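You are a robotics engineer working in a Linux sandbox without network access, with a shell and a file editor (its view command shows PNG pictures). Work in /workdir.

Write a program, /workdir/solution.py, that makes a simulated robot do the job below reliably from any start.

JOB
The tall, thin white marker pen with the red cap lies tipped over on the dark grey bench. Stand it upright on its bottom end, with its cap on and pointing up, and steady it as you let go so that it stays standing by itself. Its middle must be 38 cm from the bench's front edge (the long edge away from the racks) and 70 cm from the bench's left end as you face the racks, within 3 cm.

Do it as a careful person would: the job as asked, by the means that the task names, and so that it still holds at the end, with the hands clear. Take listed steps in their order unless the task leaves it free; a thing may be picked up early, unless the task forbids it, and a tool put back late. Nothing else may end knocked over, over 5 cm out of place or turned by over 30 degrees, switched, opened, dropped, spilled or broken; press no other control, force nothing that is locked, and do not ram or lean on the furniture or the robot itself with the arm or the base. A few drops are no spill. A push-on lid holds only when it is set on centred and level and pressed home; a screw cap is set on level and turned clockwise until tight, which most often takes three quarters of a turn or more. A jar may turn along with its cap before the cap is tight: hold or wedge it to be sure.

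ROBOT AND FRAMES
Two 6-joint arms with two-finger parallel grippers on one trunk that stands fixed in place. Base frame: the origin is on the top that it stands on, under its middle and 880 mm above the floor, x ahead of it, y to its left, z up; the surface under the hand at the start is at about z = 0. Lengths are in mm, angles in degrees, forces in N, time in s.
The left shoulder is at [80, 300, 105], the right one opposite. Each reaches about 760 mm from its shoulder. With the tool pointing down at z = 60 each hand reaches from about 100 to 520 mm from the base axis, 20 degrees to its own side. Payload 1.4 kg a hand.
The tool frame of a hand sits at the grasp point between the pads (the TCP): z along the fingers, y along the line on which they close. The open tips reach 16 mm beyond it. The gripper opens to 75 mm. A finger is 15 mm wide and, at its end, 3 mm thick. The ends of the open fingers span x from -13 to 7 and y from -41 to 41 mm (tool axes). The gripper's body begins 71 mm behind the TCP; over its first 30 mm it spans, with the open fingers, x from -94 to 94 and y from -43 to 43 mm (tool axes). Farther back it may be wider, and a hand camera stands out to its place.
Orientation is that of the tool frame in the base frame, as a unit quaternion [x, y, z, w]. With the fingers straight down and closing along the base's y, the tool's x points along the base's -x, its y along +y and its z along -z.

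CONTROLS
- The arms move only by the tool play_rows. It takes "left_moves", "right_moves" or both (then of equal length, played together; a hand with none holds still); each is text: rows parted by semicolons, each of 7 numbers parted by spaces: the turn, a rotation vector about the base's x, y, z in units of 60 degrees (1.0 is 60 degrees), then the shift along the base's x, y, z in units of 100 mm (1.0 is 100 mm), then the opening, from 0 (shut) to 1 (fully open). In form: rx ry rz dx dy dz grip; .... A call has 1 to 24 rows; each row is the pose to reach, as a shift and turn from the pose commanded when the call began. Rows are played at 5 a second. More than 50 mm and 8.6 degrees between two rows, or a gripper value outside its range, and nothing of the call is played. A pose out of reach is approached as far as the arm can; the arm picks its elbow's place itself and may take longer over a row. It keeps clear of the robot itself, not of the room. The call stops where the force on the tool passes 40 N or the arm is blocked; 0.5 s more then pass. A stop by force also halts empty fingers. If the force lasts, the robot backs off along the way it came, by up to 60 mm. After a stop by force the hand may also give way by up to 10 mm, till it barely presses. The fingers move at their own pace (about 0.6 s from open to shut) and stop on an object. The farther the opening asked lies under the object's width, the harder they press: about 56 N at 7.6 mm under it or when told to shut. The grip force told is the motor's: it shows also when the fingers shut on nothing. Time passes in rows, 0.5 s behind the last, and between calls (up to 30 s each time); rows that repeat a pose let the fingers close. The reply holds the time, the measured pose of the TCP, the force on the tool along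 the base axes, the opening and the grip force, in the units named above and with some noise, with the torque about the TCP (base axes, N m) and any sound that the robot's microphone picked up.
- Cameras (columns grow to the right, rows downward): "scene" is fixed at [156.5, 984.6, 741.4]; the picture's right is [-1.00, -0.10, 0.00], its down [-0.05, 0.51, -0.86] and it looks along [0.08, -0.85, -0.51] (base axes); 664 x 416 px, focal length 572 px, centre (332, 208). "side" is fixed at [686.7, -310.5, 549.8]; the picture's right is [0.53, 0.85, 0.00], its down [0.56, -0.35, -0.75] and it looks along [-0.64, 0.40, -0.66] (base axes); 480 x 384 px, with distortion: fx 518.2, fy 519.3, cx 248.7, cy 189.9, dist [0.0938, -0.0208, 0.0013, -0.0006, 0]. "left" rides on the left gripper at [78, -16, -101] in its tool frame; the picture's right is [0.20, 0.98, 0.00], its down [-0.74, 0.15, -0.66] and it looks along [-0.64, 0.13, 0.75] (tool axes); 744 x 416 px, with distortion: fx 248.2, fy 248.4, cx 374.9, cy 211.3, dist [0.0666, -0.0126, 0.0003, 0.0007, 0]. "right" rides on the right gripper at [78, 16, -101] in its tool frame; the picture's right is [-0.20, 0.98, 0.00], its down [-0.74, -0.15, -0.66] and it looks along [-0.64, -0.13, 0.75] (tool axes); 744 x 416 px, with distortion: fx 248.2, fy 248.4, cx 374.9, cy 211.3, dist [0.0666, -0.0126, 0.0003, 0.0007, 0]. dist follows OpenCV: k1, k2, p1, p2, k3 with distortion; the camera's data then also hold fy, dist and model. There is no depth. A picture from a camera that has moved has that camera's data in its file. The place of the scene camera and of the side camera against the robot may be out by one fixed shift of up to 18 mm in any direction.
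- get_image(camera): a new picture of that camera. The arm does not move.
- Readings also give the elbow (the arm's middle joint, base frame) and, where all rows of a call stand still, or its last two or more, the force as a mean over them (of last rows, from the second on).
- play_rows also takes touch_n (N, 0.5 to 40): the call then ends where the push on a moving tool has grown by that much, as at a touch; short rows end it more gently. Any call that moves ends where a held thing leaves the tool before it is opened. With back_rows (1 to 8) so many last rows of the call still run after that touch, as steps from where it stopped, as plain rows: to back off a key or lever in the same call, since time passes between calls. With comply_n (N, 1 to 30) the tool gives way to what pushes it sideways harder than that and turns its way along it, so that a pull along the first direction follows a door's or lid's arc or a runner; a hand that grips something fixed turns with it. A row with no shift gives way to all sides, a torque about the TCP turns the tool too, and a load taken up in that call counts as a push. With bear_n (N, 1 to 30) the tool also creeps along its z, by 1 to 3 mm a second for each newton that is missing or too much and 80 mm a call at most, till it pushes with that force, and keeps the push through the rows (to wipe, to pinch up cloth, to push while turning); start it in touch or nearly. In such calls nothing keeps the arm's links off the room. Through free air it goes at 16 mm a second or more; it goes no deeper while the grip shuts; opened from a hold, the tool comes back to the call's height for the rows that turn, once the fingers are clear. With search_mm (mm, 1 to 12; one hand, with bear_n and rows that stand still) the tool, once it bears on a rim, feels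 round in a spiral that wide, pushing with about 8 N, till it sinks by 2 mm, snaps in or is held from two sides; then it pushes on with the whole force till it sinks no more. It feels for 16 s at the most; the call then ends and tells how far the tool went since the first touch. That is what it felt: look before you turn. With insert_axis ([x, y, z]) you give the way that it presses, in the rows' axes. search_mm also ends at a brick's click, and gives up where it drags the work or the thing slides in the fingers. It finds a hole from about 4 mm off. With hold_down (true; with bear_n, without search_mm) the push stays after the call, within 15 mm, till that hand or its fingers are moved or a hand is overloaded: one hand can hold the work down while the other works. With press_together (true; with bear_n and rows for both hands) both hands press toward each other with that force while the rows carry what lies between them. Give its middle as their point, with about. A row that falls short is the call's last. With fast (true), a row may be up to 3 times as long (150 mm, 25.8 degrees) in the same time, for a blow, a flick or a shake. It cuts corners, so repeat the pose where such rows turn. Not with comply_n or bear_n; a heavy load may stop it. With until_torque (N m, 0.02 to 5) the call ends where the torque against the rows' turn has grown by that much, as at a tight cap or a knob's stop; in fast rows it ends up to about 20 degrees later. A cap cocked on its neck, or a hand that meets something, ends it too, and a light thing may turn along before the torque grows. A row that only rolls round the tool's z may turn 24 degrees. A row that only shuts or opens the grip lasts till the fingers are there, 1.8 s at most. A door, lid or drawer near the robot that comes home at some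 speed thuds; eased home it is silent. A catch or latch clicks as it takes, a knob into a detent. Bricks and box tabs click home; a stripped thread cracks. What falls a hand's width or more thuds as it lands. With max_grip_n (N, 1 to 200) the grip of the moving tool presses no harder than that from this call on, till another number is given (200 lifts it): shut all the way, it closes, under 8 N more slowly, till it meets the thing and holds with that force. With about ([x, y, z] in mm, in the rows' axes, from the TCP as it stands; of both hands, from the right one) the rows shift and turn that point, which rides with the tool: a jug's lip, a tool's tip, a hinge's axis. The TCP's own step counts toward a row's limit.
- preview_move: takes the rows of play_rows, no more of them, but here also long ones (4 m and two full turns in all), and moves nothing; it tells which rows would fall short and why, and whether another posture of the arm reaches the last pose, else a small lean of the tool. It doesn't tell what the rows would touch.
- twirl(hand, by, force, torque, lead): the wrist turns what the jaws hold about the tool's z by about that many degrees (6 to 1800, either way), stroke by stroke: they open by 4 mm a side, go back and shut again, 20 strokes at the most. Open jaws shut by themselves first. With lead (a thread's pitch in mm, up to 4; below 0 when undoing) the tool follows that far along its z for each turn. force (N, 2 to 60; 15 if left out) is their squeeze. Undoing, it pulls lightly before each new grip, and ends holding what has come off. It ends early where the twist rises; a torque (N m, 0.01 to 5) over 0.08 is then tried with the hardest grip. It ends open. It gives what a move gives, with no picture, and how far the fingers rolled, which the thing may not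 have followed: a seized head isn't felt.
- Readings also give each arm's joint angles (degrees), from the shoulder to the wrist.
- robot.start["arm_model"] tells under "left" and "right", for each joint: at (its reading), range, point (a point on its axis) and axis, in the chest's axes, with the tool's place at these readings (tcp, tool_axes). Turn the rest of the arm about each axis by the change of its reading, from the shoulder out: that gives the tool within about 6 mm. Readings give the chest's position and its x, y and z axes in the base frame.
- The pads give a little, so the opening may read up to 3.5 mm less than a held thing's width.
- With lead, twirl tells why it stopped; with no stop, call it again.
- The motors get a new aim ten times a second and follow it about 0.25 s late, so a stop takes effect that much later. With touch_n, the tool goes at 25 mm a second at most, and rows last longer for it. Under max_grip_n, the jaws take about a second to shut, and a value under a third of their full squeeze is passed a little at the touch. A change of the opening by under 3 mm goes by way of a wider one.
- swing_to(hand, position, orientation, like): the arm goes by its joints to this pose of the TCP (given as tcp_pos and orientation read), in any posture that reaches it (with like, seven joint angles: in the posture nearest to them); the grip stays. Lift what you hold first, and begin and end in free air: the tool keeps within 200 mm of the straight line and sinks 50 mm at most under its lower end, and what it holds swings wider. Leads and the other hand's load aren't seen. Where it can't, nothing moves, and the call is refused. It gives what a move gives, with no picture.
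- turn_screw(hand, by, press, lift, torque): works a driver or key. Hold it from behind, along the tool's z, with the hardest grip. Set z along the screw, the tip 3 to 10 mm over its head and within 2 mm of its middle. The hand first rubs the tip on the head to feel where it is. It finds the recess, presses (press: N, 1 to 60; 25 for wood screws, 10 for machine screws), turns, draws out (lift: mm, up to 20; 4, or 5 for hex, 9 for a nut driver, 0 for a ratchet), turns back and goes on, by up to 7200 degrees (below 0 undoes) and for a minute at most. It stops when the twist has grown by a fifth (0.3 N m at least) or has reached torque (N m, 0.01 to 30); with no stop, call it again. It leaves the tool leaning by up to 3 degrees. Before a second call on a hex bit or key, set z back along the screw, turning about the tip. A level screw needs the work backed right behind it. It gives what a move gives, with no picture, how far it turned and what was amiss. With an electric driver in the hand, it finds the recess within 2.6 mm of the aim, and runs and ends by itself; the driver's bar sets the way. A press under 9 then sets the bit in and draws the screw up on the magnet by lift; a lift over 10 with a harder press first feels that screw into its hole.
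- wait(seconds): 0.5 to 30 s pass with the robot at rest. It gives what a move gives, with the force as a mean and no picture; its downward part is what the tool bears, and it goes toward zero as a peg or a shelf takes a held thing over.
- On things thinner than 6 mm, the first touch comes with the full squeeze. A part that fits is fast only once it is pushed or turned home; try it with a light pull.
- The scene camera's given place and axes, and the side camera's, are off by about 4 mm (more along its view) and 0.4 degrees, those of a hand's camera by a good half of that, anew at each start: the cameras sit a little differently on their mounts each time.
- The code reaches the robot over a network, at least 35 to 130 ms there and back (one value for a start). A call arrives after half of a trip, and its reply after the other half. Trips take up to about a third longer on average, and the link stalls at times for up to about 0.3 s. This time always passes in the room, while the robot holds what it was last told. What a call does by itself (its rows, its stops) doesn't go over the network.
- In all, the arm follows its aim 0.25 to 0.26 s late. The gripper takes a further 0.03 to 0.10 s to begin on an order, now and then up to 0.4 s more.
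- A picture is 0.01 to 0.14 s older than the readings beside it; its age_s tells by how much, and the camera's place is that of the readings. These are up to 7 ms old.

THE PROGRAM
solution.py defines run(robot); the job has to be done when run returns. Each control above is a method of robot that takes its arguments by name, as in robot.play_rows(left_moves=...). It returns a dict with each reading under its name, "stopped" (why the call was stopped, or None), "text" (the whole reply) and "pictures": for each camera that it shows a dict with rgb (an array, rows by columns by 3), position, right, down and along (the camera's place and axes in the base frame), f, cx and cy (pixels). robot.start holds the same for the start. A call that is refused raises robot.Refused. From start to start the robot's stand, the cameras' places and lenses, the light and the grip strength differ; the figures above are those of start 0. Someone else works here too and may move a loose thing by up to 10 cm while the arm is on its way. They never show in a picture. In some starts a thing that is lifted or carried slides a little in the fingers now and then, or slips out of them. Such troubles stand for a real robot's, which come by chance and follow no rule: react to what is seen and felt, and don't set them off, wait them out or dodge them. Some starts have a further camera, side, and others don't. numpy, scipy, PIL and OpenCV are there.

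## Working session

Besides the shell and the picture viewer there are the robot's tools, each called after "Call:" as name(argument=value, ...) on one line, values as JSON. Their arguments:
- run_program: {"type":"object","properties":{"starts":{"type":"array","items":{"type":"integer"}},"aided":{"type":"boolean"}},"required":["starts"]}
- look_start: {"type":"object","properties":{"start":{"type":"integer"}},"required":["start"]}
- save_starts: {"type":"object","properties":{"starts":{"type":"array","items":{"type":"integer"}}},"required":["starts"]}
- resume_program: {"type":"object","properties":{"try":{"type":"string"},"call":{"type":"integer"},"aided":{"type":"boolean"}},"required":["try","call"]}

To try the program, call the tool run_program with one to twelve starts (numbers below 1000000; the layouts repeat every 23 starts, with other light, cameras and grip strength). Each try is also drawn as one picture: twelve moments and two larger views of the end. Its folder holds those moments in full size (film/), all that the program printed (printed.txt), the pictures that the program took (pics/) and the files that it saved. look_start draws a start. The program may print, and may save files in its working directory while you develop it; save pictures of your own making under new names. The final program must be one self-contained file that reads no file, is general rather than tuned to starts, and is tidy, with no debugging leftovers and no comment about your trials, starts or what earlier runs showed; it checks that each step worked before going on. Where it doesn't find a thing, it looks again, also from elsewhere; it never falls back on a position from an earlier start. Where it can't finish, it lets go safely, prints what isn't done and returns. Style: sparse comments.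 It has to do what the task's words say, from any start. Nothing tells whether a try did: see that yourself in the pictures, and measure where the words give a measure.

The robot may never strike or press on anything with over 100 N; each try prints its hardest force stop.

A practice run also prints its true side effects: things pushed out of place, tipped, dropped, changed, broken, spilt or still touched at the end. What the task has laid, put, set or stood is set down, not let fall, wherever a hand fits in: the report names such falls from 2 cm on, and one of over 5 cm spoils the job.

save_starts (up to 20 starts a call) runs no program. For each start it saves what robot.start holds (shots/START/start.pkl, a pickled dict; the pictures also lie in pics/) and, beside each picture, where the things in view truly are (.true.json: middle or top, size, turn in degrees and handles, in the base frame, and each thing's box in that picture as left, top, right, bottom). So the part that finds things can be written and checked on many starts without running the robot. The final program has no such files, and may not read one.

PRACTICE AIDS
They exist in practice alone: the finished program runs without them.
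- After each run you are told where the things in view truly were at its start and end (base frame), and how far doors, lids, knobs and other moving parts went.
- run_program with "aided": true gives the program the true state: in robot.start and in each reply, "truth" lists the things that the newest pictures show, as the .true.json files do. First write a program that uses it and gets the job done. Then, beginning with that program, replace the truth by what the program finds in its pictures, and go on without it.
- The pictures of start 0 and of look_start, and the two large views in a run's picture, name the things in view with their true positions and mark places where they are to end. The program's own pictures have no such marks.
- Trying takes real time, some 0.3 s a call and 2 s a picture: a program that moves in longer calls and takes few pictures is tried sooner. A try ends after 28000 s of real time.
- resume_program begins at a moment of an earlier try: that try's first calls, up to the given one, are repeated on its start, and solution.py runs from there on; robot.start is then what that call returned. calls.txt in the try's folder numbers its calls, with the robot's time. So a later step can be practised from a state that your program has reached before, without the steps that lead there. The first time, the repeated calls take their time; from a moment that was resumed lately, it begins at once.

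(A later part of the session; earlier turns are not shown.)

Call:
run_program(starts=[115,116,117,211,307,423,1542,2691,37020,48113,590004,871236], aided=false)

```text
start 115: the program ran to its end; ended at 80 s after 56 calls; force stops 0; side effects: none; picture: runs/014_start115/film.png
truly, at the start (base frame, mm): marker pen middle [331.0, -91.0, 9.0], turned -90.0 degrees; pricing bench top [277.0, 10.0, 0.0], turned -90.0 degrees; surface cleaner bottle middle [400.0, 485.0, 131.0], turned -96.0 degrees; marker cap middle [383.0, -91.0, 9.0], turned -90.0 degrees; rubber stamp middle [230.0, -340.0, 39.0], turned -90.0 degrees; sponge middle [240.0, 490.0, 16.0]; stock card middle [350.0, -300.0, 0.0], turned -93.0 degrees; price list middle [505.0, -90.0, 0.0]; bathroom cleaner bottle middle [724.0, 228.0, 115.0], turned -90.0 degrees; floor cleaner bottle middle [415.0, 635.0, 131.0], turned -82.0 degrees; bottle cap middle [724.0, 228.0, 217.0], turned -90.0 degrees; ink pad middle [484.0, -310.0, 6.0], turned -90.0 degrees; bathroom cleaner bottle middle [730.0, 441.0, 115.0], turned -86.0 degrees; pen drawer middle [67.0, 10.0, -116.0], slid to 0.0 (shut 0.0, open 320.0); bathroom cleaner bottle middle [250.0, -480.0, 115.0], turned -97.0 degrees; bottle cap middle [449.0, -462.0, 197.0], turned -85.0 degrees
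truly, at the end (base frame, mm): marker pen middle [301.0, 6.0, 61.0], turned 35.0 degrees; pricing bench top [277.0, 10.0, 0.0], turned -90.0 degrees; bottle cap middle [401.0, 495.0, 251.0], turned -96.0 degrees; marker cap middle [301.0, 6.0, 113.0], turned 35.0 degrees; surface cleaner bottle middle [400.0, 485.0, 131.0], turned -96.0 degrees; sponge middle [240.0, 490.0, 16.0]; rubber stamp middle [230.0, -340.0, 39.0], turned -90.0 degrees; spray bottle middle [240.0, 635.0, 135.0], turned -90.0 degrees; stock card middle [350.0, -300.0, 0.0], turned -93.0 degrees; bottle cap middle [413.0, 649.0, 249.0], turned -82.0 degrees; floor cleaner bottle middle [415.0, 635.0, 131.0], turned -82.0 degrees; bathroom cleaner bottle middle [250.0, -480.0, 115.0], turned -97.0 degrees; price list middle [505.0, -90.0, 0.0]; ink pad middle [484.0, -310.0, 6.0], turned -90.0 degrees; bottle cap middle [449.0, -462.0, 197.0], turned -85.0 degrees; pen drawer middle [67.0, 10.0, -116.0], slid to 0.0 (shut 0.0, open 320.0)
truly, parts that move: pen drawer slides from 0 (shut) to 320 (open) mm: 0 at the start, 0 to 0 on the way, 0 at the end; spray bottle trigger turns from 0 (shut) to 20 (open) degrees: -0 at the start, -0 to -0 on the way, -0 at the end; ink pad lid turns from 0 (shut) to 175 (open) degrees: 175 at the start, 175 to 175 on the way, 175 at the end
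The pen stands upright, about 1 mm from its place.

start 116: the program ran to its end; ended at 77 s after 51 calls; force stops 0; side effects: none; picture: runs/014_start116/film.png
truly, at the start (base frame, mm): marker pen middle [281.0, 10.0, 9.0], turned -90.0 degrees; pricing bench top [226.0, 110.0, 0.0], turned -90.0 degrees; ink pad middle [434.0, -210.0, 6.0], turned -90.0 degrees; bottle cap middle [399.0, -361.0, 197.0], turned -85.0 degrees; stock card middle [300.0, -200.0, 0.0], turned -93.0 degrees; toilet cleaner bottle middle [400.0, -372.0, 94.0], turned -85.0 degrees; ink pad lid middle [509.0, -210.0, 12.0], turned to 175.0 degrees (shut 0.0, open 175.0); marker cap middle [333.0, 9.0, 9.0], turned -90.0 degrees; bathroom cleaner bottle middle [200.0, -380.0, 115.0], turned -97.0 degrees; bottle cap middle [200.0, -380.0, 217.0], turned -97.0 degrees; price list middle [455.0, 10.0, 0.0]; toilet cleaner bottle middle [385.0, -512.0, 94.0], turned -100.0 degrees; bottle cap middle [527.0, -507.0, 197.0], turned -102.0 degrees; dented toilet cleaner bottle middle [525.0, -517.0, 94.0], turned -102.0 degrees; toilet cleaner bottle middle [702.0, -105.0, 94.0], turned -74.0 degrees; bottle cap middle [700.0, -95.0, 197.0], turned -74.0 degrees
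truly, at the end (base frame, mm): marker pen middle [248.0, 111.0, 61.0], turned 41.0 degrees; pricing bench top [226.0, 110.0, 0.0], turned -90.0 degrees; rubber stamp middle [180.0, -240.0, 39.0], turned -90.0 degrees; bottle cap middle [200.0, -380.0, 217.0], turned -97.0 degrees; stock card middle [300.0, -200.0, 0.0], turned -93.0 degrees; bottle cap middle [351.0, 595.0, 251.0], turned -96.0 degrees; bathroom cleaner bottle middle [200.0, -380.0, 115.0], turned -97.0 degrees; marker cap middle [248.0, 111.0, 113.0], turned 41.0 degrees; surface cleaner bottle middle [350.0, 585.0, 131.0], turned -96.0 degrees; bottle cap middle [399.0, -361.0, 197.0], turned -85.0 degrees; sponge middle [190.0, 590.0, 16.0]; ink pad middle [434.0, -210.0, 6.0], turned -90.0 degrees; toilet cleaner bottle middle [400.0, -372.0, 94.0], turned -85.0 degrees; price list middle [455.0, 10.0, 0.0]; ink pad lid middle [509.0, -210.0, 12.0], turned to 175.0 degrees (shut 0.0, open 175.0); bottle cap middle [386.0, -502.0, 197.0], turned -100.0 degrees
truly, parts that move: ink pad lid turns from 0 (shut) to 175 (open) degrees: 175 at the start, 175 to 175 on the way, 175 at the end; pen drawer slides from 0 (shut) to 320 (open) mm: 0 at the start, 0 to 0 on the way, 0 at the end; card drawer slides from 0 (shut) to 320 (open) mm: 0 at the start, 0 to 0 on the way, 0 at the end; spray bottle trigger turns from 0 (shut) to 20 (open) degrees: -0 at the start, -0 to -0 on the way, -0 at the end
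The pen stands upright, about 3 mm from its place.

start 117: the program ran to its end; ended at 107 s after 81 calls; force stops 0; side effects: none; picture: runs/014_start117/film.png
truly, at the start (base frame, mm): marker pen middle [281.0, -40.0, 9.0], turned -90.0 degrees; pricing bench top [226.0, 60.0, 0.0], turned -90.0 degrees; bottle cap middle [399.0, -411.0, 197.0], turned -85.0 degrees; ink pad middle [434.0, -260.0, 6.0], turned -90.0 degrees; toilet cleaner bottle middle [400.0, -422.0, 94.0], turned -85.0 degrees; ink pad lid middle [509.0, -260.0, 12.0], turned to 175.0 degrees (shut 0.0, open 175.0); stock card middle [300.0, -250.0, 0.0], turned -93.0 degrees; bathroom cleaner bottle middle [200.0, -430.0, 115.0], turned -97.0 degrees; rubber stamp middle [180.0, -290.0, 39.0], turned -90.0 degrees; marker cap middle [333.0, -41.0, 9.0], turned -90.0 degrees; toilet cleaner bottle middle [385.0, -562.0, 94.0], turned -100.0 degrees; price list middle [455.0, -40.0, 0.0]; bottle cap middle [527.0, -557.0, 197.0], turned -102.0 degrees; dented toilet cleaner bottle middle [525.0, -567.0, 94.0], turned -102.0 degrees; toilet cleaner bottle middle [702.0, -155.0, 94.0], turned -74.0 degrees; bottle cap middle [700.0, -145.0, 197.0], turned -74.0 degrees
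truly, at the end (base frame, mm): marker pen middle [240.0, 56.0, 61.0], turned 117.0 degrees; pricing bench top [226.0, 60.0, 0.0], turned -90.0 degrees; bottle cap middle [351.0, 545.0, 251.0], turned -96.0 degrees; rubber stamp middle [180.0, -290.0, 39.0], turned -90.0 degrees; surface cleaner bottle middle [350.0, 535.0, 131.0], turned -96.0 degrees; marker cap middle [240.0, 56.0, 113.0], turned 117.0 degrees; stock card middle [300.0, -250.0, 0.0], turned -93.0 degrees; sponge middle [190.0, 540.0, 16.0]; bathroom cleaner bottle middle [200.0, -430.0, 115.0], turned -97.0 degrees; bottle cap middle [399.0, -411.0, 197.0], turned -85.0 degrees; ink pad middle [434.0, -260.0, 6.0], turned -90.0 degrees; price list middle [455.0, -40.0, 0.0]; toilet cleaner bottle middle [400.0, -422.0, 94.0], turned -85.0 degrees; spray bottle middle [190.0, 685.0, 135.0], turned -90.0 degrees; floor cleaner bottle middle [365.0, 685.0, 131.0], turned -82.0 degrees; ink pad lid middle [509.0, -260.0, 12.0], turned to 175.0 degrees (shut 0.0, open 175.0)
truly, parts that move: ink pad lid turns from 0 (shut) to 175 (open) degrees: 175 at the start, 175 to 175 on the way, 175 at the end; pen drawer slides from 0 (shut) to 320 (open) mm: 0 at the start, 0 to 0 on the way, 0 at the end; card drawer slides from 0 (shut) to 320 (open) mm: 0 at the start, 0 to 0 on the way, 0 at the end; spray bottle trigger turns from 0 (shut) to 20 (open) degrees: -0 at the start, -0 to -0 on the way, -0 at the end
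Trying again: stopped in row 4 (right hand): the held thing left the tool; the commanded pose is now the measured one.
The pen stands upright, about 6 mm from its place.

start 211: the program ran to its end; ended at 71 s after 48 calls; force stops 0; side effects: none; picture: runs/014_start211/film.png
truly, at the start (base frame, mm): marker pen middle [281.0, 10.0, 9.0], turned -90.0 degrees; pricing bench top [226.0, 110.0, 0.0], turned -90.0 degrees; ink pad middle [434.0, -210.0, 6.0], turned -90.0 degrees; bottle cap middle [399.0, -361.0, 197.0], turned -85.0 degrees; stock card middle [300.0, -200.0, 0.0], turned -93.0 degrees; toilet cleaner bottle middle [400.0, -372.0, 94.0], turned -85.0 degrees; ink pad lid middle [509.0, -210.0, 12.0], turned to 175.0 degrees (shut 0.0, open 175.0); rubber stamp middle [180.0, -240.0, 39.0], turned -90.0 degrees; marker cap middle [333.0, 9.0, 9.0], turned -90.0 degrees; bathroom cleaner bottle middle [200.0, -380.0, 115.0], turned -97.0 degrees; bottle cap middle [200.0, -380.0, 217.0], turned -97.0 degrees; price list middle [455.0, 10.0, 0.0]; toilet cleaner bottle middle [385.0, -512.0, 94.0], turned -100.0 degrees; bottle cap middle [527.0, -507.0, 197.0], turned -102.0 degrees; dented toilet cleaner bottle middle [525.0, -517.0, 94.0], turned -102.0 degrees; toilet cleaner bottle middle [702.0, -105.0, 94.0], turned -74.0 degrees
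truly, at the end (base frame, mm): marker pen middle [255.0, 106.0, 61.0], turned 41.0 degrees; pricing bench top [226.0, 110.0, 0.0], turned -90.0 degrees; rubber stamp middle [180.0, -240.0, 39.0], turned -90.0 degrees; bottle cap middle [200.0, -380.0, 217.0], turned -97.0 degrees; stock card middle [300.0, -200.0, 0.0], turned -93.0 degrees; bottle cap middle [351.0, 595.0, 251.0], turned -96.0 degrees; bathroom cleaner bottle middle [200.0, -380.0, 115.0], turned -97.0 degrees; surface cleaner bottle middle [350.0, 585.0, 131.0], turned -96.0 degrees; marker cap middle [255.0, 106.0, 113.0], turned 41.0 degrees; bottle cap middle [399.0, -361.0, 197.0], turned -85.0 degrees; sponge middle [190.0, 590.0, 16.0]; ink pad middle [434.0, -210.0, 6.0], turned -90.0 degrees; toilet cleaner bottle middle [400.0, -372.0, 94.0], turned -85.0 degrees; price list middle [455.0, 10.0, 0.0]; ink pad lid middle [509.0, -210.0, 12.0], turned to 175.0 degrees (shut 0.0, open 175.0); bottle cap middle [386.0, -502.0, 197.0], turned -100.0 degrees
truly, parts that move: ink pad lid turns from 0 (shut) to 175 (open) degrees: 175 at the start, 175 to 175 on the way, 175 at the end; spray bottle trigger turns from 0 (shut) to 20 (open) degrees: -0 at the start, -0 to -0 on the way, -0 at the end
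The pen stands upright, about 5 mm from its place.

start 307: the program ran to its end; ended at 177 s after 140 calls; force stops 0; side effects: none; picture: runs/014_start307/film.png
truly, at the start (base frame, mm): marker pen middle [281.0, -41.0, 9.0], turned -90.0 degrees; pricing bench top [227.0, 60.0, 0.0], turned -90.0 degrees; marker cap middle [333.0, -41.0, 9.0], turned -90.0 degrees; stock card middle [300.0, -250.0, 0.0], turned -93.0 degrees; rubber stamp middle [180.0, -290.0, 39.0], turned -90.0 degrees; price list middle [455.0, -40.0, 0.0]; ink pad middle [434.0, -260.0, 6.0], turned -90.0 degrees; bathroom cleaner bottle middle [200.0, -430.0, 115.0], turned -97.0 degrees; bottle cap middle [399.0, -412.0, 197.0], turned -85.0 degrees; ink pad lid middle [509.0, -260.0, 12.0], turned to 175.0 degrees (shut 0.0, open 175.0); toilet cleaner bottle middle [400.0, -422.0, 94.0], turned -85.0 degrees; surface cleaner bottle middle [350.0, 535.0, 131.0], turned -96.0 degrees; bottle cap middle [674.0, 278.0, 217.0], turned -90.0 degrees; bathroom cleaner bottle middle [674.0, 278.0, 115.0], turned -90.0 degrees; sponge middle [190.0, 540.0, 16.0]; bottle cap middle [685.0, 19.0, 217.0], turned -94.0 degrees
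truly, at the end (base frame, mm): marker pen middle [259.0, 57.0, 61.0], turned 121.0 degrees; pricing bench top [227.0, 60.0, 0.0], turned -90.0 degrees; bottle cap middle [351.0, 545.0, 251.0], turned -96.0 degrees; rubber stamp middle [180.0, -290.0, 39.0], turned -90.0 degrees; surface cleaner bottle middle [350.0, 535.0, 131.0], turned -96.0 degrees; stock card middle [300.0, -250.0, 0.0], turned -93.0 degrees; marker cap middle [259.0, 57.0, 113.0], turned 121.0 degrees; bathroom cleaner bottle middle [200.0, -430.0, 115.0], turned -97.0 degrees; sponge middle [190.0, 540.0, 16.0]; bottle cap middle [399.0, -412.0, 197.0], turned -85.0 degrees; ink pad middle [434.0, -260.0, 6.0], turned -90.0 degrees; toilet cleaner bottle middle [400.0, -422.0, 94.0], turned -85.0 degrees; price list middle [455.0, -40.0, 0.0]; spray bottle middle [190.0, 685.0, 135.0], turned -90.0 degrees; floor cleaner bottle middle [365.0, 685.0, 131.0], turned -82.0 degrees; ink pad lid middle [509.0, -260.0, 12.0], turned to 175.0 degrees (shut 0.0, open 175.0)
truly, parts that move: ink pad lid turns from 0 (shut) to 175 (open) degrees: 175 at the start, 175 to 175 on the way, 175 at the end; brush drawer slides from 0 (shut) to 320 (open) mm: 0 at the start, 0 to 0 on the way, 0 at the end; spray bottle trigger turns from 0 (shut) to 20 (open) degrees: -0 at the start, -0 to -0 on the way, -0 at the end; card drawer slides from 0 (shut) to 320 (open) mm: 0 at the start, 0 to 0 on the way, 0 at the end
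Trying again: stopped in row 9 (right hand): the held thing left the tool; the commanded pose is now the measured one.
Trying again: stopped in row 4 (right hand): the held thing left the tool; the commanded pose is now the measured one.
The pen stands upright, about 9 mm from its place.

start 423: the program ran to its end; ended at 107 s after 73 calls; force stops 0; side effects: none; picture: runs/014_start423/film.png
truly, at the start (base frame, mm): marker pen middle [281.0, 10.0, 9.0], turned -90.0 degrees; pricing bench top [226.0, 110.0, 0.0], turned -90.0 degrees; ink pad middle [434.0, -210.0, 6.0], turned -90.0 degrees; bottle cap middle [399.0, -361.0, 197.0], turned -85.0 degrees; stock card middle [300.0, -200.0, 0.0], turned -93.0 degrees; toilet cleaner bottle middle [400.0, -372.0, 94.0], turned -85.0 degrees; ink pad lid middle [509.0, -210.0, 12.0], turned to 175.0 degrees (shut 0.0, open 175.0); rubber stamp middle [180.0, -240.0, 39.0], turned -90.0 degrees; bathroom cleaner bottle middle [200.0, -380.0, 115.0], turned -97.0 degrees; bottle cap middle [200.0, -380.0, 217.0], turned -97.0 degrees; marker cap middle [333.0, 9.0, 9.0], turned -90.0 degrees; price list middle [455.0, 10.0, 0.0]; bottle cap middle [386.0, -502.0, 197.0], turned -100.0 degrees; toilet cleaner bottle middle [385.0, -512.0, 94.0], turned -100.0 degrees; bottle cap middle [527.0, -507.0, 197.0], turned -102.0 degrees; dented toilet cleaner bottle middle [525.0, -517.0, 94.0], turned -102.0 degrees
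truly, at the end (base frame, mm): marker pen middle [250.0, 108.0, 61.0], turned 116.0 degrees; pricing bench top [226.0, 110.0, 0.0], turned -90.0 degrees; rubber stamp middle [180.0, -240.0, 39.0], turned -90.0 degrees; bottle cap middle [200.0, -380.0, 217.0], turned -97.0 degrees; stock card middle [300.0, -200.0, 0.0], turned -93.0 degrees; bathroom cleaner bottle middle [200.0, -380.0, 115.0], turned -97.0 degrees; bottle cap middle [351.0, 595.0, 251.0], turned -96.0 degrees; marker cap middle [250.0, 108.0, 113.0], turned 116.0 degrees; surface cleaner bottle middle [350.0, 585.0, 131.0], turned -96.0 degrees; bottle cap middle [399.0, -361.0, 197.0], turned -85.0 degrees; sponge middle [190.0, 590.0, 16.0]; ink pad middle [434.0, -210.0, 6.0], turned -90.0 degrees; toilet cleaner bottle middle [400.0, -372.0, 94.0], turned -85.0 degrees; ink pad lid middle [509.0, -210.0, 12.0], turned to 175.0 degrees (shut 0.0, open 175.0); price list middle [455.0, 10.0, 0.0]; bottle cap middle [386.0, -502.0, 197.0], turned -100.0 degrees
truly, parts that move: ink pad lid turns from 0 (shut) to 175 (open) degrees: 175 at the start, 175 to 175 on the way, 175 at the end; pen drawer slides from 0 (shut) to 320 (open) mm: 0 at the start, 0 to 0 on the way, 0 at the end; card drawer slides from 0 (shut) to 320 (open) mm: 0 at the start, 0 to 0 on the way, 0 at the end; spray bottle trigger turns from 0 (shut) to 20 (open) degrees: -0 at the start, -0 to -0 on the way, -0 at the end
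Trying again: stopped in row 3 (right hand): the held thing left the tool; the commanded pose is now the measured one.
The pen stands upright, about 3 mm from its place.

start 1542: the program ran to its end; ended at 78 s after 52 calls; force stops 0; side effects: none; picture: runs/014_start1542/film.png
truly, at the start (base frame, mm): marker pen middle [281.0, 10.0, 9.0], turned -90.0 degrees; pricing bench top [226.0, 110.0, 0.0], turned -90.0 degrees; ink pad middle [434.0, -210.0, 6.0], turned -90.0 degrees; bottle cap middle [399.0, -361.0, 197.0], turned -85.0 degrees; stock card middle [300.0, -200.0, 0.0], turned -93.0 degrees; toilet cleaner bottle middle [400.0, -372.0, 94.0], turned -85.0 degrees; ink pad lid middle [509.0, -210.0, 12.0], turned to 175.0 degrees (shut 0.0, open 175.0); rubber stamp middle [180.0, -240.0, 39.0], turned -90.0 degrees; marker cap middle [333.0, 9.0, 9.0], turned -90.0 degrees; bathroom cleaner bottle middle [200.0, -380.0, 115.0], turned -97.0 degrees; bottle cap middle [200.0, -380.0, 217.0], turned -97.0 degrees; price list middle [455.0, 10.0, 0.0]; bottle cap middle [386.0, -502.0, 197.0], turned -100.0 degrees; toilet cleaner bottle middle [385.0, -512.0, 94.0], turned -100.0 degrees; bottle cap middle [527.0, -507.0, 197.0], turned -102.0 degrees; dented toilet cleaner bottle middle [525.0, -517.0, 94.0], turned -102.0 degrees
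truly, at the end (base frame, mm): marker pen middle [254.0, 114.0, 61.0], turned 54.0 degrees; pricing bench top [226.0, 110.0, 0.0], turned -90.0 degrees; rubber stamp middle [180.0, -240.0, 39.0], turned -90.0 degrees; bottle cap middle [200.0, -380.0, 217.0], turned -97.0 degrees; stock card middle [300.0, -200.0, 0.0], turned -93.0 degrees; bottle cap middle [351.0, 595.0, 251.0], turned -96.0 degrees; bathroom cleaner bottle middle [200.0, -380.0, 115.0], turned -97.0 degrees; marker cap middle [254.0, 114.0, 113.0], turned 54.0 degrees; surface cleaner bottle middle [350.0, 585.0, 131.0], turned -96.0 degrees; bottle cap middle [399.0, -361.0, 197.0], turned -85.0 degrees; sponge middle [190.0, 590.0, 16.0]; ink pad middle [434.0, -210.0, 6.0], turned -90.0 degrees; toilet cleaner bottle middle [400.0, -372.0, 94.0], turned -85.0 degrees; bottle cap middle [210.0, -510.0, 217.0], turned -78.0 degrees; bathroom cleaner bottle middle [210.0, -510.0, 115.0], turned -78.0 degrees; price list middle [455.0, 10.0, 0.0]
truly, parts that move: ink pad lid turns from 0 (shut) to 175 (open) degrees: 175 at the start, 175 to 175 on the way, 175 at the end; pen drawer slides from 0 (shut) to 320 (open) mm: 0 at the start, 0 to 0 on the way, 0 at the end; card drawer slides from 0 (shut) to 320 (open) mm: 0 at the start, 0 to 0 on the way, 0 at the end; spray bottle trigger turns from 0 (shut) to 20 (open) degrees: -0 at the start, -0 to -0 on the way, -0 at the end
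The pen stands upright, about 5 mm from its place.

start 2691: the program ran to its end; ended at 77 s after 53 calls; force stops 0; side effects: none; picture: runs/014_start2691/film.png
truly, at the start (base frame, mm): marker pen middle [331.0, -91.0, 9.0], turned -90.0 degrees; pricing bench top [277.0, 10.0, 0.0], turned -90.0 degrees; surface cleaner bottle middle [400.0, 485.0, 131.0], turned -96.0 degrees; marker cap middle [383.0, -91.0, 9.0], turned -90.0 degrees; rubber stamp middle [230.0, -340.0, 39.0], turned -90.0 degrees; stock card middle [350.0, -300.0, 0.0], turned -93.0 degrees; bottle cap middle [401.0, 495.0, 251.0], turned -96.0 degrees; sponge middle [240.0, 490.0, 16.0]; ink pad middle [484.0, -310.0, 6.0], turned -90.0 degrees; price list middle [505.0, -90.0, 0.0]; bottle cap middle [250.0, -480.0, 217.0], turned -97.0 degrees; bathroom cleaner bottle middle [250.0, -480.0, 115.0], turned -97.0 degrees; bottle cap middle [449.0, -462.0, 197.0], turned -85.0 degrees; bathroom cleaner bottle middle [724.0, 228.0, 115.0], turned -90.0 degrees; floor cleaner bottle middle [415.0, 635.0, 131.0], turned -82.0 degrees; bottle cap middle [724.0, 228.0, 217.0], turned -90.0 degrees
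truly, at the end (base frame, mm): marker pen middle [305.0, 3.0, 61.0], turned 38.0 degrees; pricing bench top [277.0, 10.0, 0.0], turned -90.0 degrees; bottle cap middle [401.0, 495.0, 251.0], turned -96.0 degrees; marker cap middle [305.0, 3.0, 113.0], turned 38.0 degrees; surface cleaner bottle middle [400.0, 485.0, 131.0], turned -96.0 degrees; sponge middle [240.0, 490.0, 16.0]; rubber stamp middle [230.0, -340.0, 39.0], turned -90.0 degrees; stock card middle [350.0, -300.0, 0.0], turned -93.0 degrees; spray bottle middle [240.0, 635.0, 135.0], turned -90.0 degrees; bottle cap middle [250.0, -480.0, 217.0], turned -97.0 degrees; bottle cap middle [413.0, 649.0, 249.0], turned -82.0 degrees; floor cleaner bottle middle [415.0, 635.0, 131.0], turned -82.0 degrees; bathroom cleaner bottle middle [250.0, -480.0, 115.0], turned -97.0 degrees; price list middle [505.0, -90.0, 0.0]; ink pad middle [484.0, -310.0, 6.0], turned -90.0 degrees; bottle cap middle [449.0, -462.0, 197.0], turned -85.0 degrees
truly, parts that move: pen drawer slides from 0 (shut) to 320 (open) mm: 0 at the start, 0 to 0 on the way, 0 at the end; spray bottle trigger turns from 0 (shut) to 20 (open) degrees: -0 at the start, -0 to -0 on the way, -0 at the end; ink pad lid turns from 0 (shut) to 175 (open) degrees: 175 at the start, 175 to 175 on the way, 175 at the end
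The pen stands upright, about 3 mm from its place.

start 37020: the program ran to its end; ended at 78 s after 52 calls; force stops 0; side effects: none; picture: runs/014_start37020/film.png
truly, at the start (base frame, mm): marker pen middle [281.0, -40.0, 9.0], turned -90.0 degrees; pricing bench top [226.0, 60.0, 0.0], turned -90.0 degrees; bottle cap middle [399.0, -411.0, 197.0], turned -85.0 degrees; ink pad middle [434.0, -260.0, 6.0], turned -90.0 degrees; toilet cleaner bottle middle [400.0, -422.0, 94.0], turned -85.0 degrees; ink pad lid middle [509.0, -260.0, 12.0], turned to 175.0 degrees (shut 0.0, open 175.0); stock card middle [300.0, -250.0, 0.0], turned -93.0 degrees; bathroom cleaner bottle middle [200.0, -430.0, 115.0], turned -97.0 degrees; surface cleaner bottle middle [350.0, 535.0, 131.0], turned -96.0 degrees; rubber stamp middle [180.0, -290.0, 39.0], turned -90.0 degrees; bottle cap middle [200.0, -430.0, 217.0], turned -97.0 degrees; bottle cap middle [386.0, -552.0, 197.0], turned -100.0 degrees; toilet cleaner bottle middle [385.0, -562.0, 94.0], turned -100.0 degrees; bathroom cleaner bottle middle [674.0, 278.0, 115.0], turned -90.0 degrees; bottle cap middle [351.0, 545.0, 251.0], turned -96.0 degrees; bottle cap middle [674.0, 278.0, 217.0], turned -90.0 degrees
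truly, at the end (base frame, mm): marker pen middle [256.0, 54.0, 61.0], turned 40.0 degrees; pricing bench top [226.0, 60.0, 0.0], turned -90.0 degrees; bottle cap middle [351.0, 545.0, 251.0], turned -96.0 degrees; surface cleaner bottle middle [350.0, 535.0, 131.0], turned -96.0 degrees; rubber stamp middle [180.0, -290.0, 39.0], turned -90.0 degrees; marker cap middle [256.0, 54.0, 113.0], turned 40.0 degrees; stock card middle [300.0, -250.0, 0.0], turned -93.0 degrees; bottle cap middle [200.0, -430.0, 217.0], turned -97.0 degrees; sponge middle [190.0, 540.0, 16.0]; bathroom cleaner bottle middle [200.0, -430.0, 115.0], turned -97.0 degrees; bottle cap middle [399.0, -411.0, 197.0], turned -85.0 degrees; ink pad middle [434.0, -260.0, 6.0], turned -90.0 degrees; spray bottle middle [190.0, 685.0, 135.0], turned -90.0 degrees; price list middle [455.0, -40.0, 0.0]; toilet cleaner bottle middle [400.0, -422.0, 94.0], turned -85.0 degrees; spray bottle trigger middle [190.0, 722.0, 225.0], turned to -0.0 degrees (shut 0.0, open 20.0)
truly, parts that move: ink pad lid turns from 0 (shut) to 175 (open) degrees: 175 at the start, 175 to 175 on the way, 175 at the end; pen drawer slides from 0 (shut) to 320 (open) mm: 0 at the start, 0 to 0 on the way, 0 at the end; brush drawer slides from 0 (shut) to 320 (open) mm: 0 at the start, 0 to 0 on the way, 0 at the end; spray bottle trigger turns from 0 (shut) to 20 (open) degrees: -0 at the start, -0 to -0 on the way, -0 at the end
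The pen stands upright, about 4 mm from its place.

start 48113: the program ran to its end; ended at 106 s after 75 calls; force stops 0; side effects: none; picture: runs/014_start48113/film.png
truly, at the start (base frame, mm): marker pen middle [281.0, -41.0, 9.0], turned -90.0 degrees; pricing bench top [227.0, 60.0, 0.0], turned -90.0 degrees; marker cap middle [333.0, -41.0, 9.0], turned -90.0 degrees; stock card middle [300.0, -250.0, 0.0], turned -93.0 degrees; surface cleaner bottle middle [350.0, 535.0, 131.0], turned -96.0 degrees; rubber stamp middle [180.0, -290.0, 39.0], turned -90.0 degrees; bathroom cleaner bottle middle [674.0, 278.0, 115.0], turned -90.0 degrees; price list middle [455.0, -40.0, 0.0]; bottle cap middle [674.0, 278.0, 217.0], turned -90.0 degrees; ink pad middle [434.0, -260.0, 6.0], turned -90.0 degrees; bottle cap middle [200.0, -430.0, 217.0], turned -97.0 degrees; bathroom cleaner bottle middle [200.0, -430.0, 115.0], turned -97.0 degrees; sponge middle [190.0, 540.0, 16.0]; bottle cap middle [399.0, -412.0, 197.0], turned -85.0 degrees; bathroom cleaner bottle middle [680.0, 491.0, 115.0], turned -86.0 degrees; ink pad lid middle [509.0, -260.0, 12.0], turned to 175.0 degrees (shut 0.0, open 175.0)
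truly, at the end (base frame, mm): marker pen middle [247.0, 56.0, 61.0], turned 10.0 degrees; pricing bench top [227.0, 60.0, 0.0], turned -90.0 degrees; bottle cap middle [351.0, 545.0, 251.0], turned -96.0 degrees; surface cleaner bottle middle [350.0, 535.0, 131.0], turned -96.0 degrees; rubber stamp middle [180.0, -290.0, 39.0], turned -90.0 degrees; marker cap middle [247.0, 56.0, 113.0], turned 10.0 degrees; stock card middle [300.0, -250.0, 0.0], turned -93.0 degrees; bottle cap middle [200.0, -430.0, 217.0], turned -97.0 degrees; sponge middle [190.0, 540.0, 16.0]; bathroom cleaner bottle middle [200.0, -430.0, 115.0], turned -97.0 degrees; bottle cap middle [399.0, -412.0, 197.0], turned -85.0 degrees; ink pad middle [434.0, -260.0, 6.0], turned -90.0 degrees; price list middle [455.0, -40.0, 0.0]; spray bottle middle [190.0, 685.0, 135.0], turned -90.0 degrees; toilet cleaner bottle middle [400.0, -422.0, 94.0], turned -85.0 degrees; floor cleaner bottle middle [365.0, 685.0, 131.0], turned -82.0 degrees
truly, parts that move: ink pad lid turns from 0 (shut) to 175 (open) degrees: 175 at the start, 175 to 175 on the way, 175 at the end; brush drawer slides from 0 (shut) to 320 (open) mm: 0 at the start, 0 to 0 on the way, 0 at the end; spray bottle trigger turns from 0 (shut) to 20 (open) degrees: -0 at the start, -0 to -0 on the way, -0 at the end
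Trying again: stopped in row 4 (right hand): the held thing left the tool; the commanded pose is now the measured one.
The pen stands upright, about 5 mm from its place.

start 590004: the program ran to its end; ended at 78 s after 58 calls; force stops 0; side effects: none; picture: runs/014_start590004/film.png
truly, at the start (base frame, mm): marker pen middle [281.0, -40.0, 9.0], turned -90.0 degrees; pricing bench top [226.0, 60.0, 0.0], turned -90.0 degrees; bottle cap middle [399.0, -411.0, 197.0], turned -85.0 degrees; ink pad middle [434.0, -260.0, 6.0], turned -90.0 degrees; toilet cleaner bottle middle [400.0, -422.0, 94.0], turned -85.0 degrees; ink pad lid middle [509.0, -260.0, 12.0], turned to 175.0 degrees (shut 0.0, open 175.0); stock card middle [300.0, -250.0, 0.0], turned -93.0 degrees; bathroom cleaner bottle middle [200.0, -430.0, 115.0], turned -97.0 degrees; rubber stamp middle [180.0, -290.0, 39.0], turned -90.0 degrees; marker cap middle [333.0, -41.0, 9.0], turned -90.0 degrees; bottle cap middle [200.0, -430.0, 217.0], turned -97.0 degrees; bottle cap middle [386.0, -552.0, 197.0], turned -100.0 degrees; toilet cleaner bottle middle [385.0, -562.0, 94.0], turned -100.0 degrees; price list middle [455.0, -40.0, 0.0]; bottle cap middle [527.0, -557.0, 197.0], turned -102.0 degrees; dented toilet cleaner bottle middle [525.0, -567.0, 94.0], turned -102.0 degrees
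truly, at the end (base frame, mm): marker pen middle [249.0, 63.0, 61.0], turned 58.0 degrees; pricing bench top [226.0, 60.0, 0.0], turned -90.0 degrees; bottle cap middle [351.0, 545.0, 251.0], turned -96.0 degrees; rubber stamp middle [180.0, -290.0, 39.0], turned -90.0 degrees; surface cleaner bottle middle [350.0, 535.0, 131.0], turned -96.0 degrees; stock card middle [300.0, -250.0, 0.0], turned -93.0 degrees; bottle cap middle [200.0, -430.0, 217.0], turned -97.0 degrees; marker cap middle [249.0, 63.0, 113.0], turned 58.0 degrees; bathroom cleaner bottle middle [200.0, -430.0, 115.0], turned -97.0 degrees; sponge middle [190.0, 540.0, 16.0]; bottle cap middle [399.0, -411.0, 197.0], turned -85.0 degrees; ink pad middle [434.0, -260.0, 6.0], turned -90.0 degrees; toilet cleaner bottle middle [400.0, -422.0, 94.0], turned -85.0 degrees; spray bottle middle [190.0, 685.0, 135.0], turned -90.0 degrees; price list middle [455.0, -40.0, 0.0]; bottle cap middle [363.0, 699.0, 249.0], turned -82.0 degrees
truly, parts that move: ink pad lid turns from 0 (shut) to 175 (open) degrees: 175 at the start, 175 to 175 on the way, 175 at the end; pen drawer slides from 0 (shut) to 320 (open) mm: 0 at the start, 0 to 0 on the way, 0 at the end; card drawer slides from 0 (shut) to 320 (open) mm: 0 at the start, 0 to 0 on the way, 0 at the end; spray bottle trigger turns from 0 (shut) to 20 (open) degrees: -0 at the start, -0 to -0 on the way, -0 at the end
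The pen stands upright, about 6 mm from its place.

start 871236: the program ran to its end; ended at 78 s after 51 calls; force stops 0; side effects: none; picture: runs/014_start871236/film.png
truly, at the start (base frame, mm): marker pen middle [281.0, -40.0, 9.0], turned -90.0 degrees; pricing bench top [226.0, 60.0, 0.0], turned -90.0 degrees; bottle cap middle [399.0, -411.0, 197.0], turned -85.0 degrees; toilet cleaner bottle middle [400.0, -422.0, 94.0], turned -85.0 degrees; ink pad middle [434.0, -260.0, 6.0], turned -90.0 degrees; ink pad lid middle [509.0, -260.0, 12.0], turned to 175.0 degrees (shut 0.0, open 175.0); stock card middle [300.0, -250.0, 0.0], turned -93.0 degrees; bathroom cleaner bottle middle [200.0, -430.0, 115.0], turned -97.0 degrees; rubber stamp middle [180.0, -290.0, 39.0], turned -90.0 degrees; bottle cap middle [200.0, -430.0, 217.0], turned -97.0 degrees; marker cap middle [333.0, -41.0, 9.0], turned -90.0 degrees; bottle cap middle [386.0, -552.0, 197.0], turned -100.0 degrees; toilet cleaner bottle middle [385.0, -562.0, 94.0], turned -100.0 degrees; price list middle [455.0, -40.0, 0.0]; bottle cap middle [527.0, -557.0, 197.0], turned -102.0 degrees; dented toilet cleaner bottle middle [525.0, -567.0, 94.0], turned -102.0 degrees
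truly, at the end (base frame, mm): marker pen middle [247.0, 65.0, 61.0], turned 40.0 degrees; pricing bench top [226.0, 60.0, 0.0], turned -90.0 degrees; bottle cap middle [351.0, 545.0, 251.0], turned -96.0 degrees; surface cleaner bottle middle [350.0, 535.0, 131.0], turned -96.0 degrees; rubber stamp middle [180.0, -290.0, 39.0], turned -90.0 degrees; marker cap middle [247.0, 65.0, 113.0], turned 40.0 degrees; stock card middle [300.0, -250.0, 0.0], turned -93.0 degrees; bottle cap middle [200.0, -430.0, 217.0], turned -97.0 degrees; sponge middle [190.0, 540.0, 16.0]; bathroom cleaner bottle middle [200.0, -430.0, 115.0], turned -97.0 degrees; bottle cap middle [399.0, -411.0, 197.0], turned -85.0 degrees; ink pad middle [434.0, -260.0, 6.0], turned -90.0 degrees; spray bottle middle [190.0, 685.0, 135.0], turned -90.0 degrees; price list middle [455.0, -40.0, 0.0]; toilet cleaner bottle middle [400.0, -422.0, 94.0], turned -85.0 degrees; floor cleaner bottle middle [365.0, 685.0, 131.0], turned -82.0 degrees
truly, parts that move: ink pad lid turns from 0 (shut) to 175 (open) degrees: 175 at the start, 175 to 175 on the way, 175 at the end; pen drawer slides from 0 (shut) to 320 (open) mm: 0 at the start, 0 to 0 on the way, 0 at the end; card drawer slides from 0 (shut) to 320 (open) mm: 0 at the start, 0 to 0 on the way, 0 at the end; spray bottle trigger turns from 0 (shut) to 20 (open) degrees: -0 at the start, -0 to -0 on the way, -0 at the end
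The pen stands upright, about 2 mm from its place.
```

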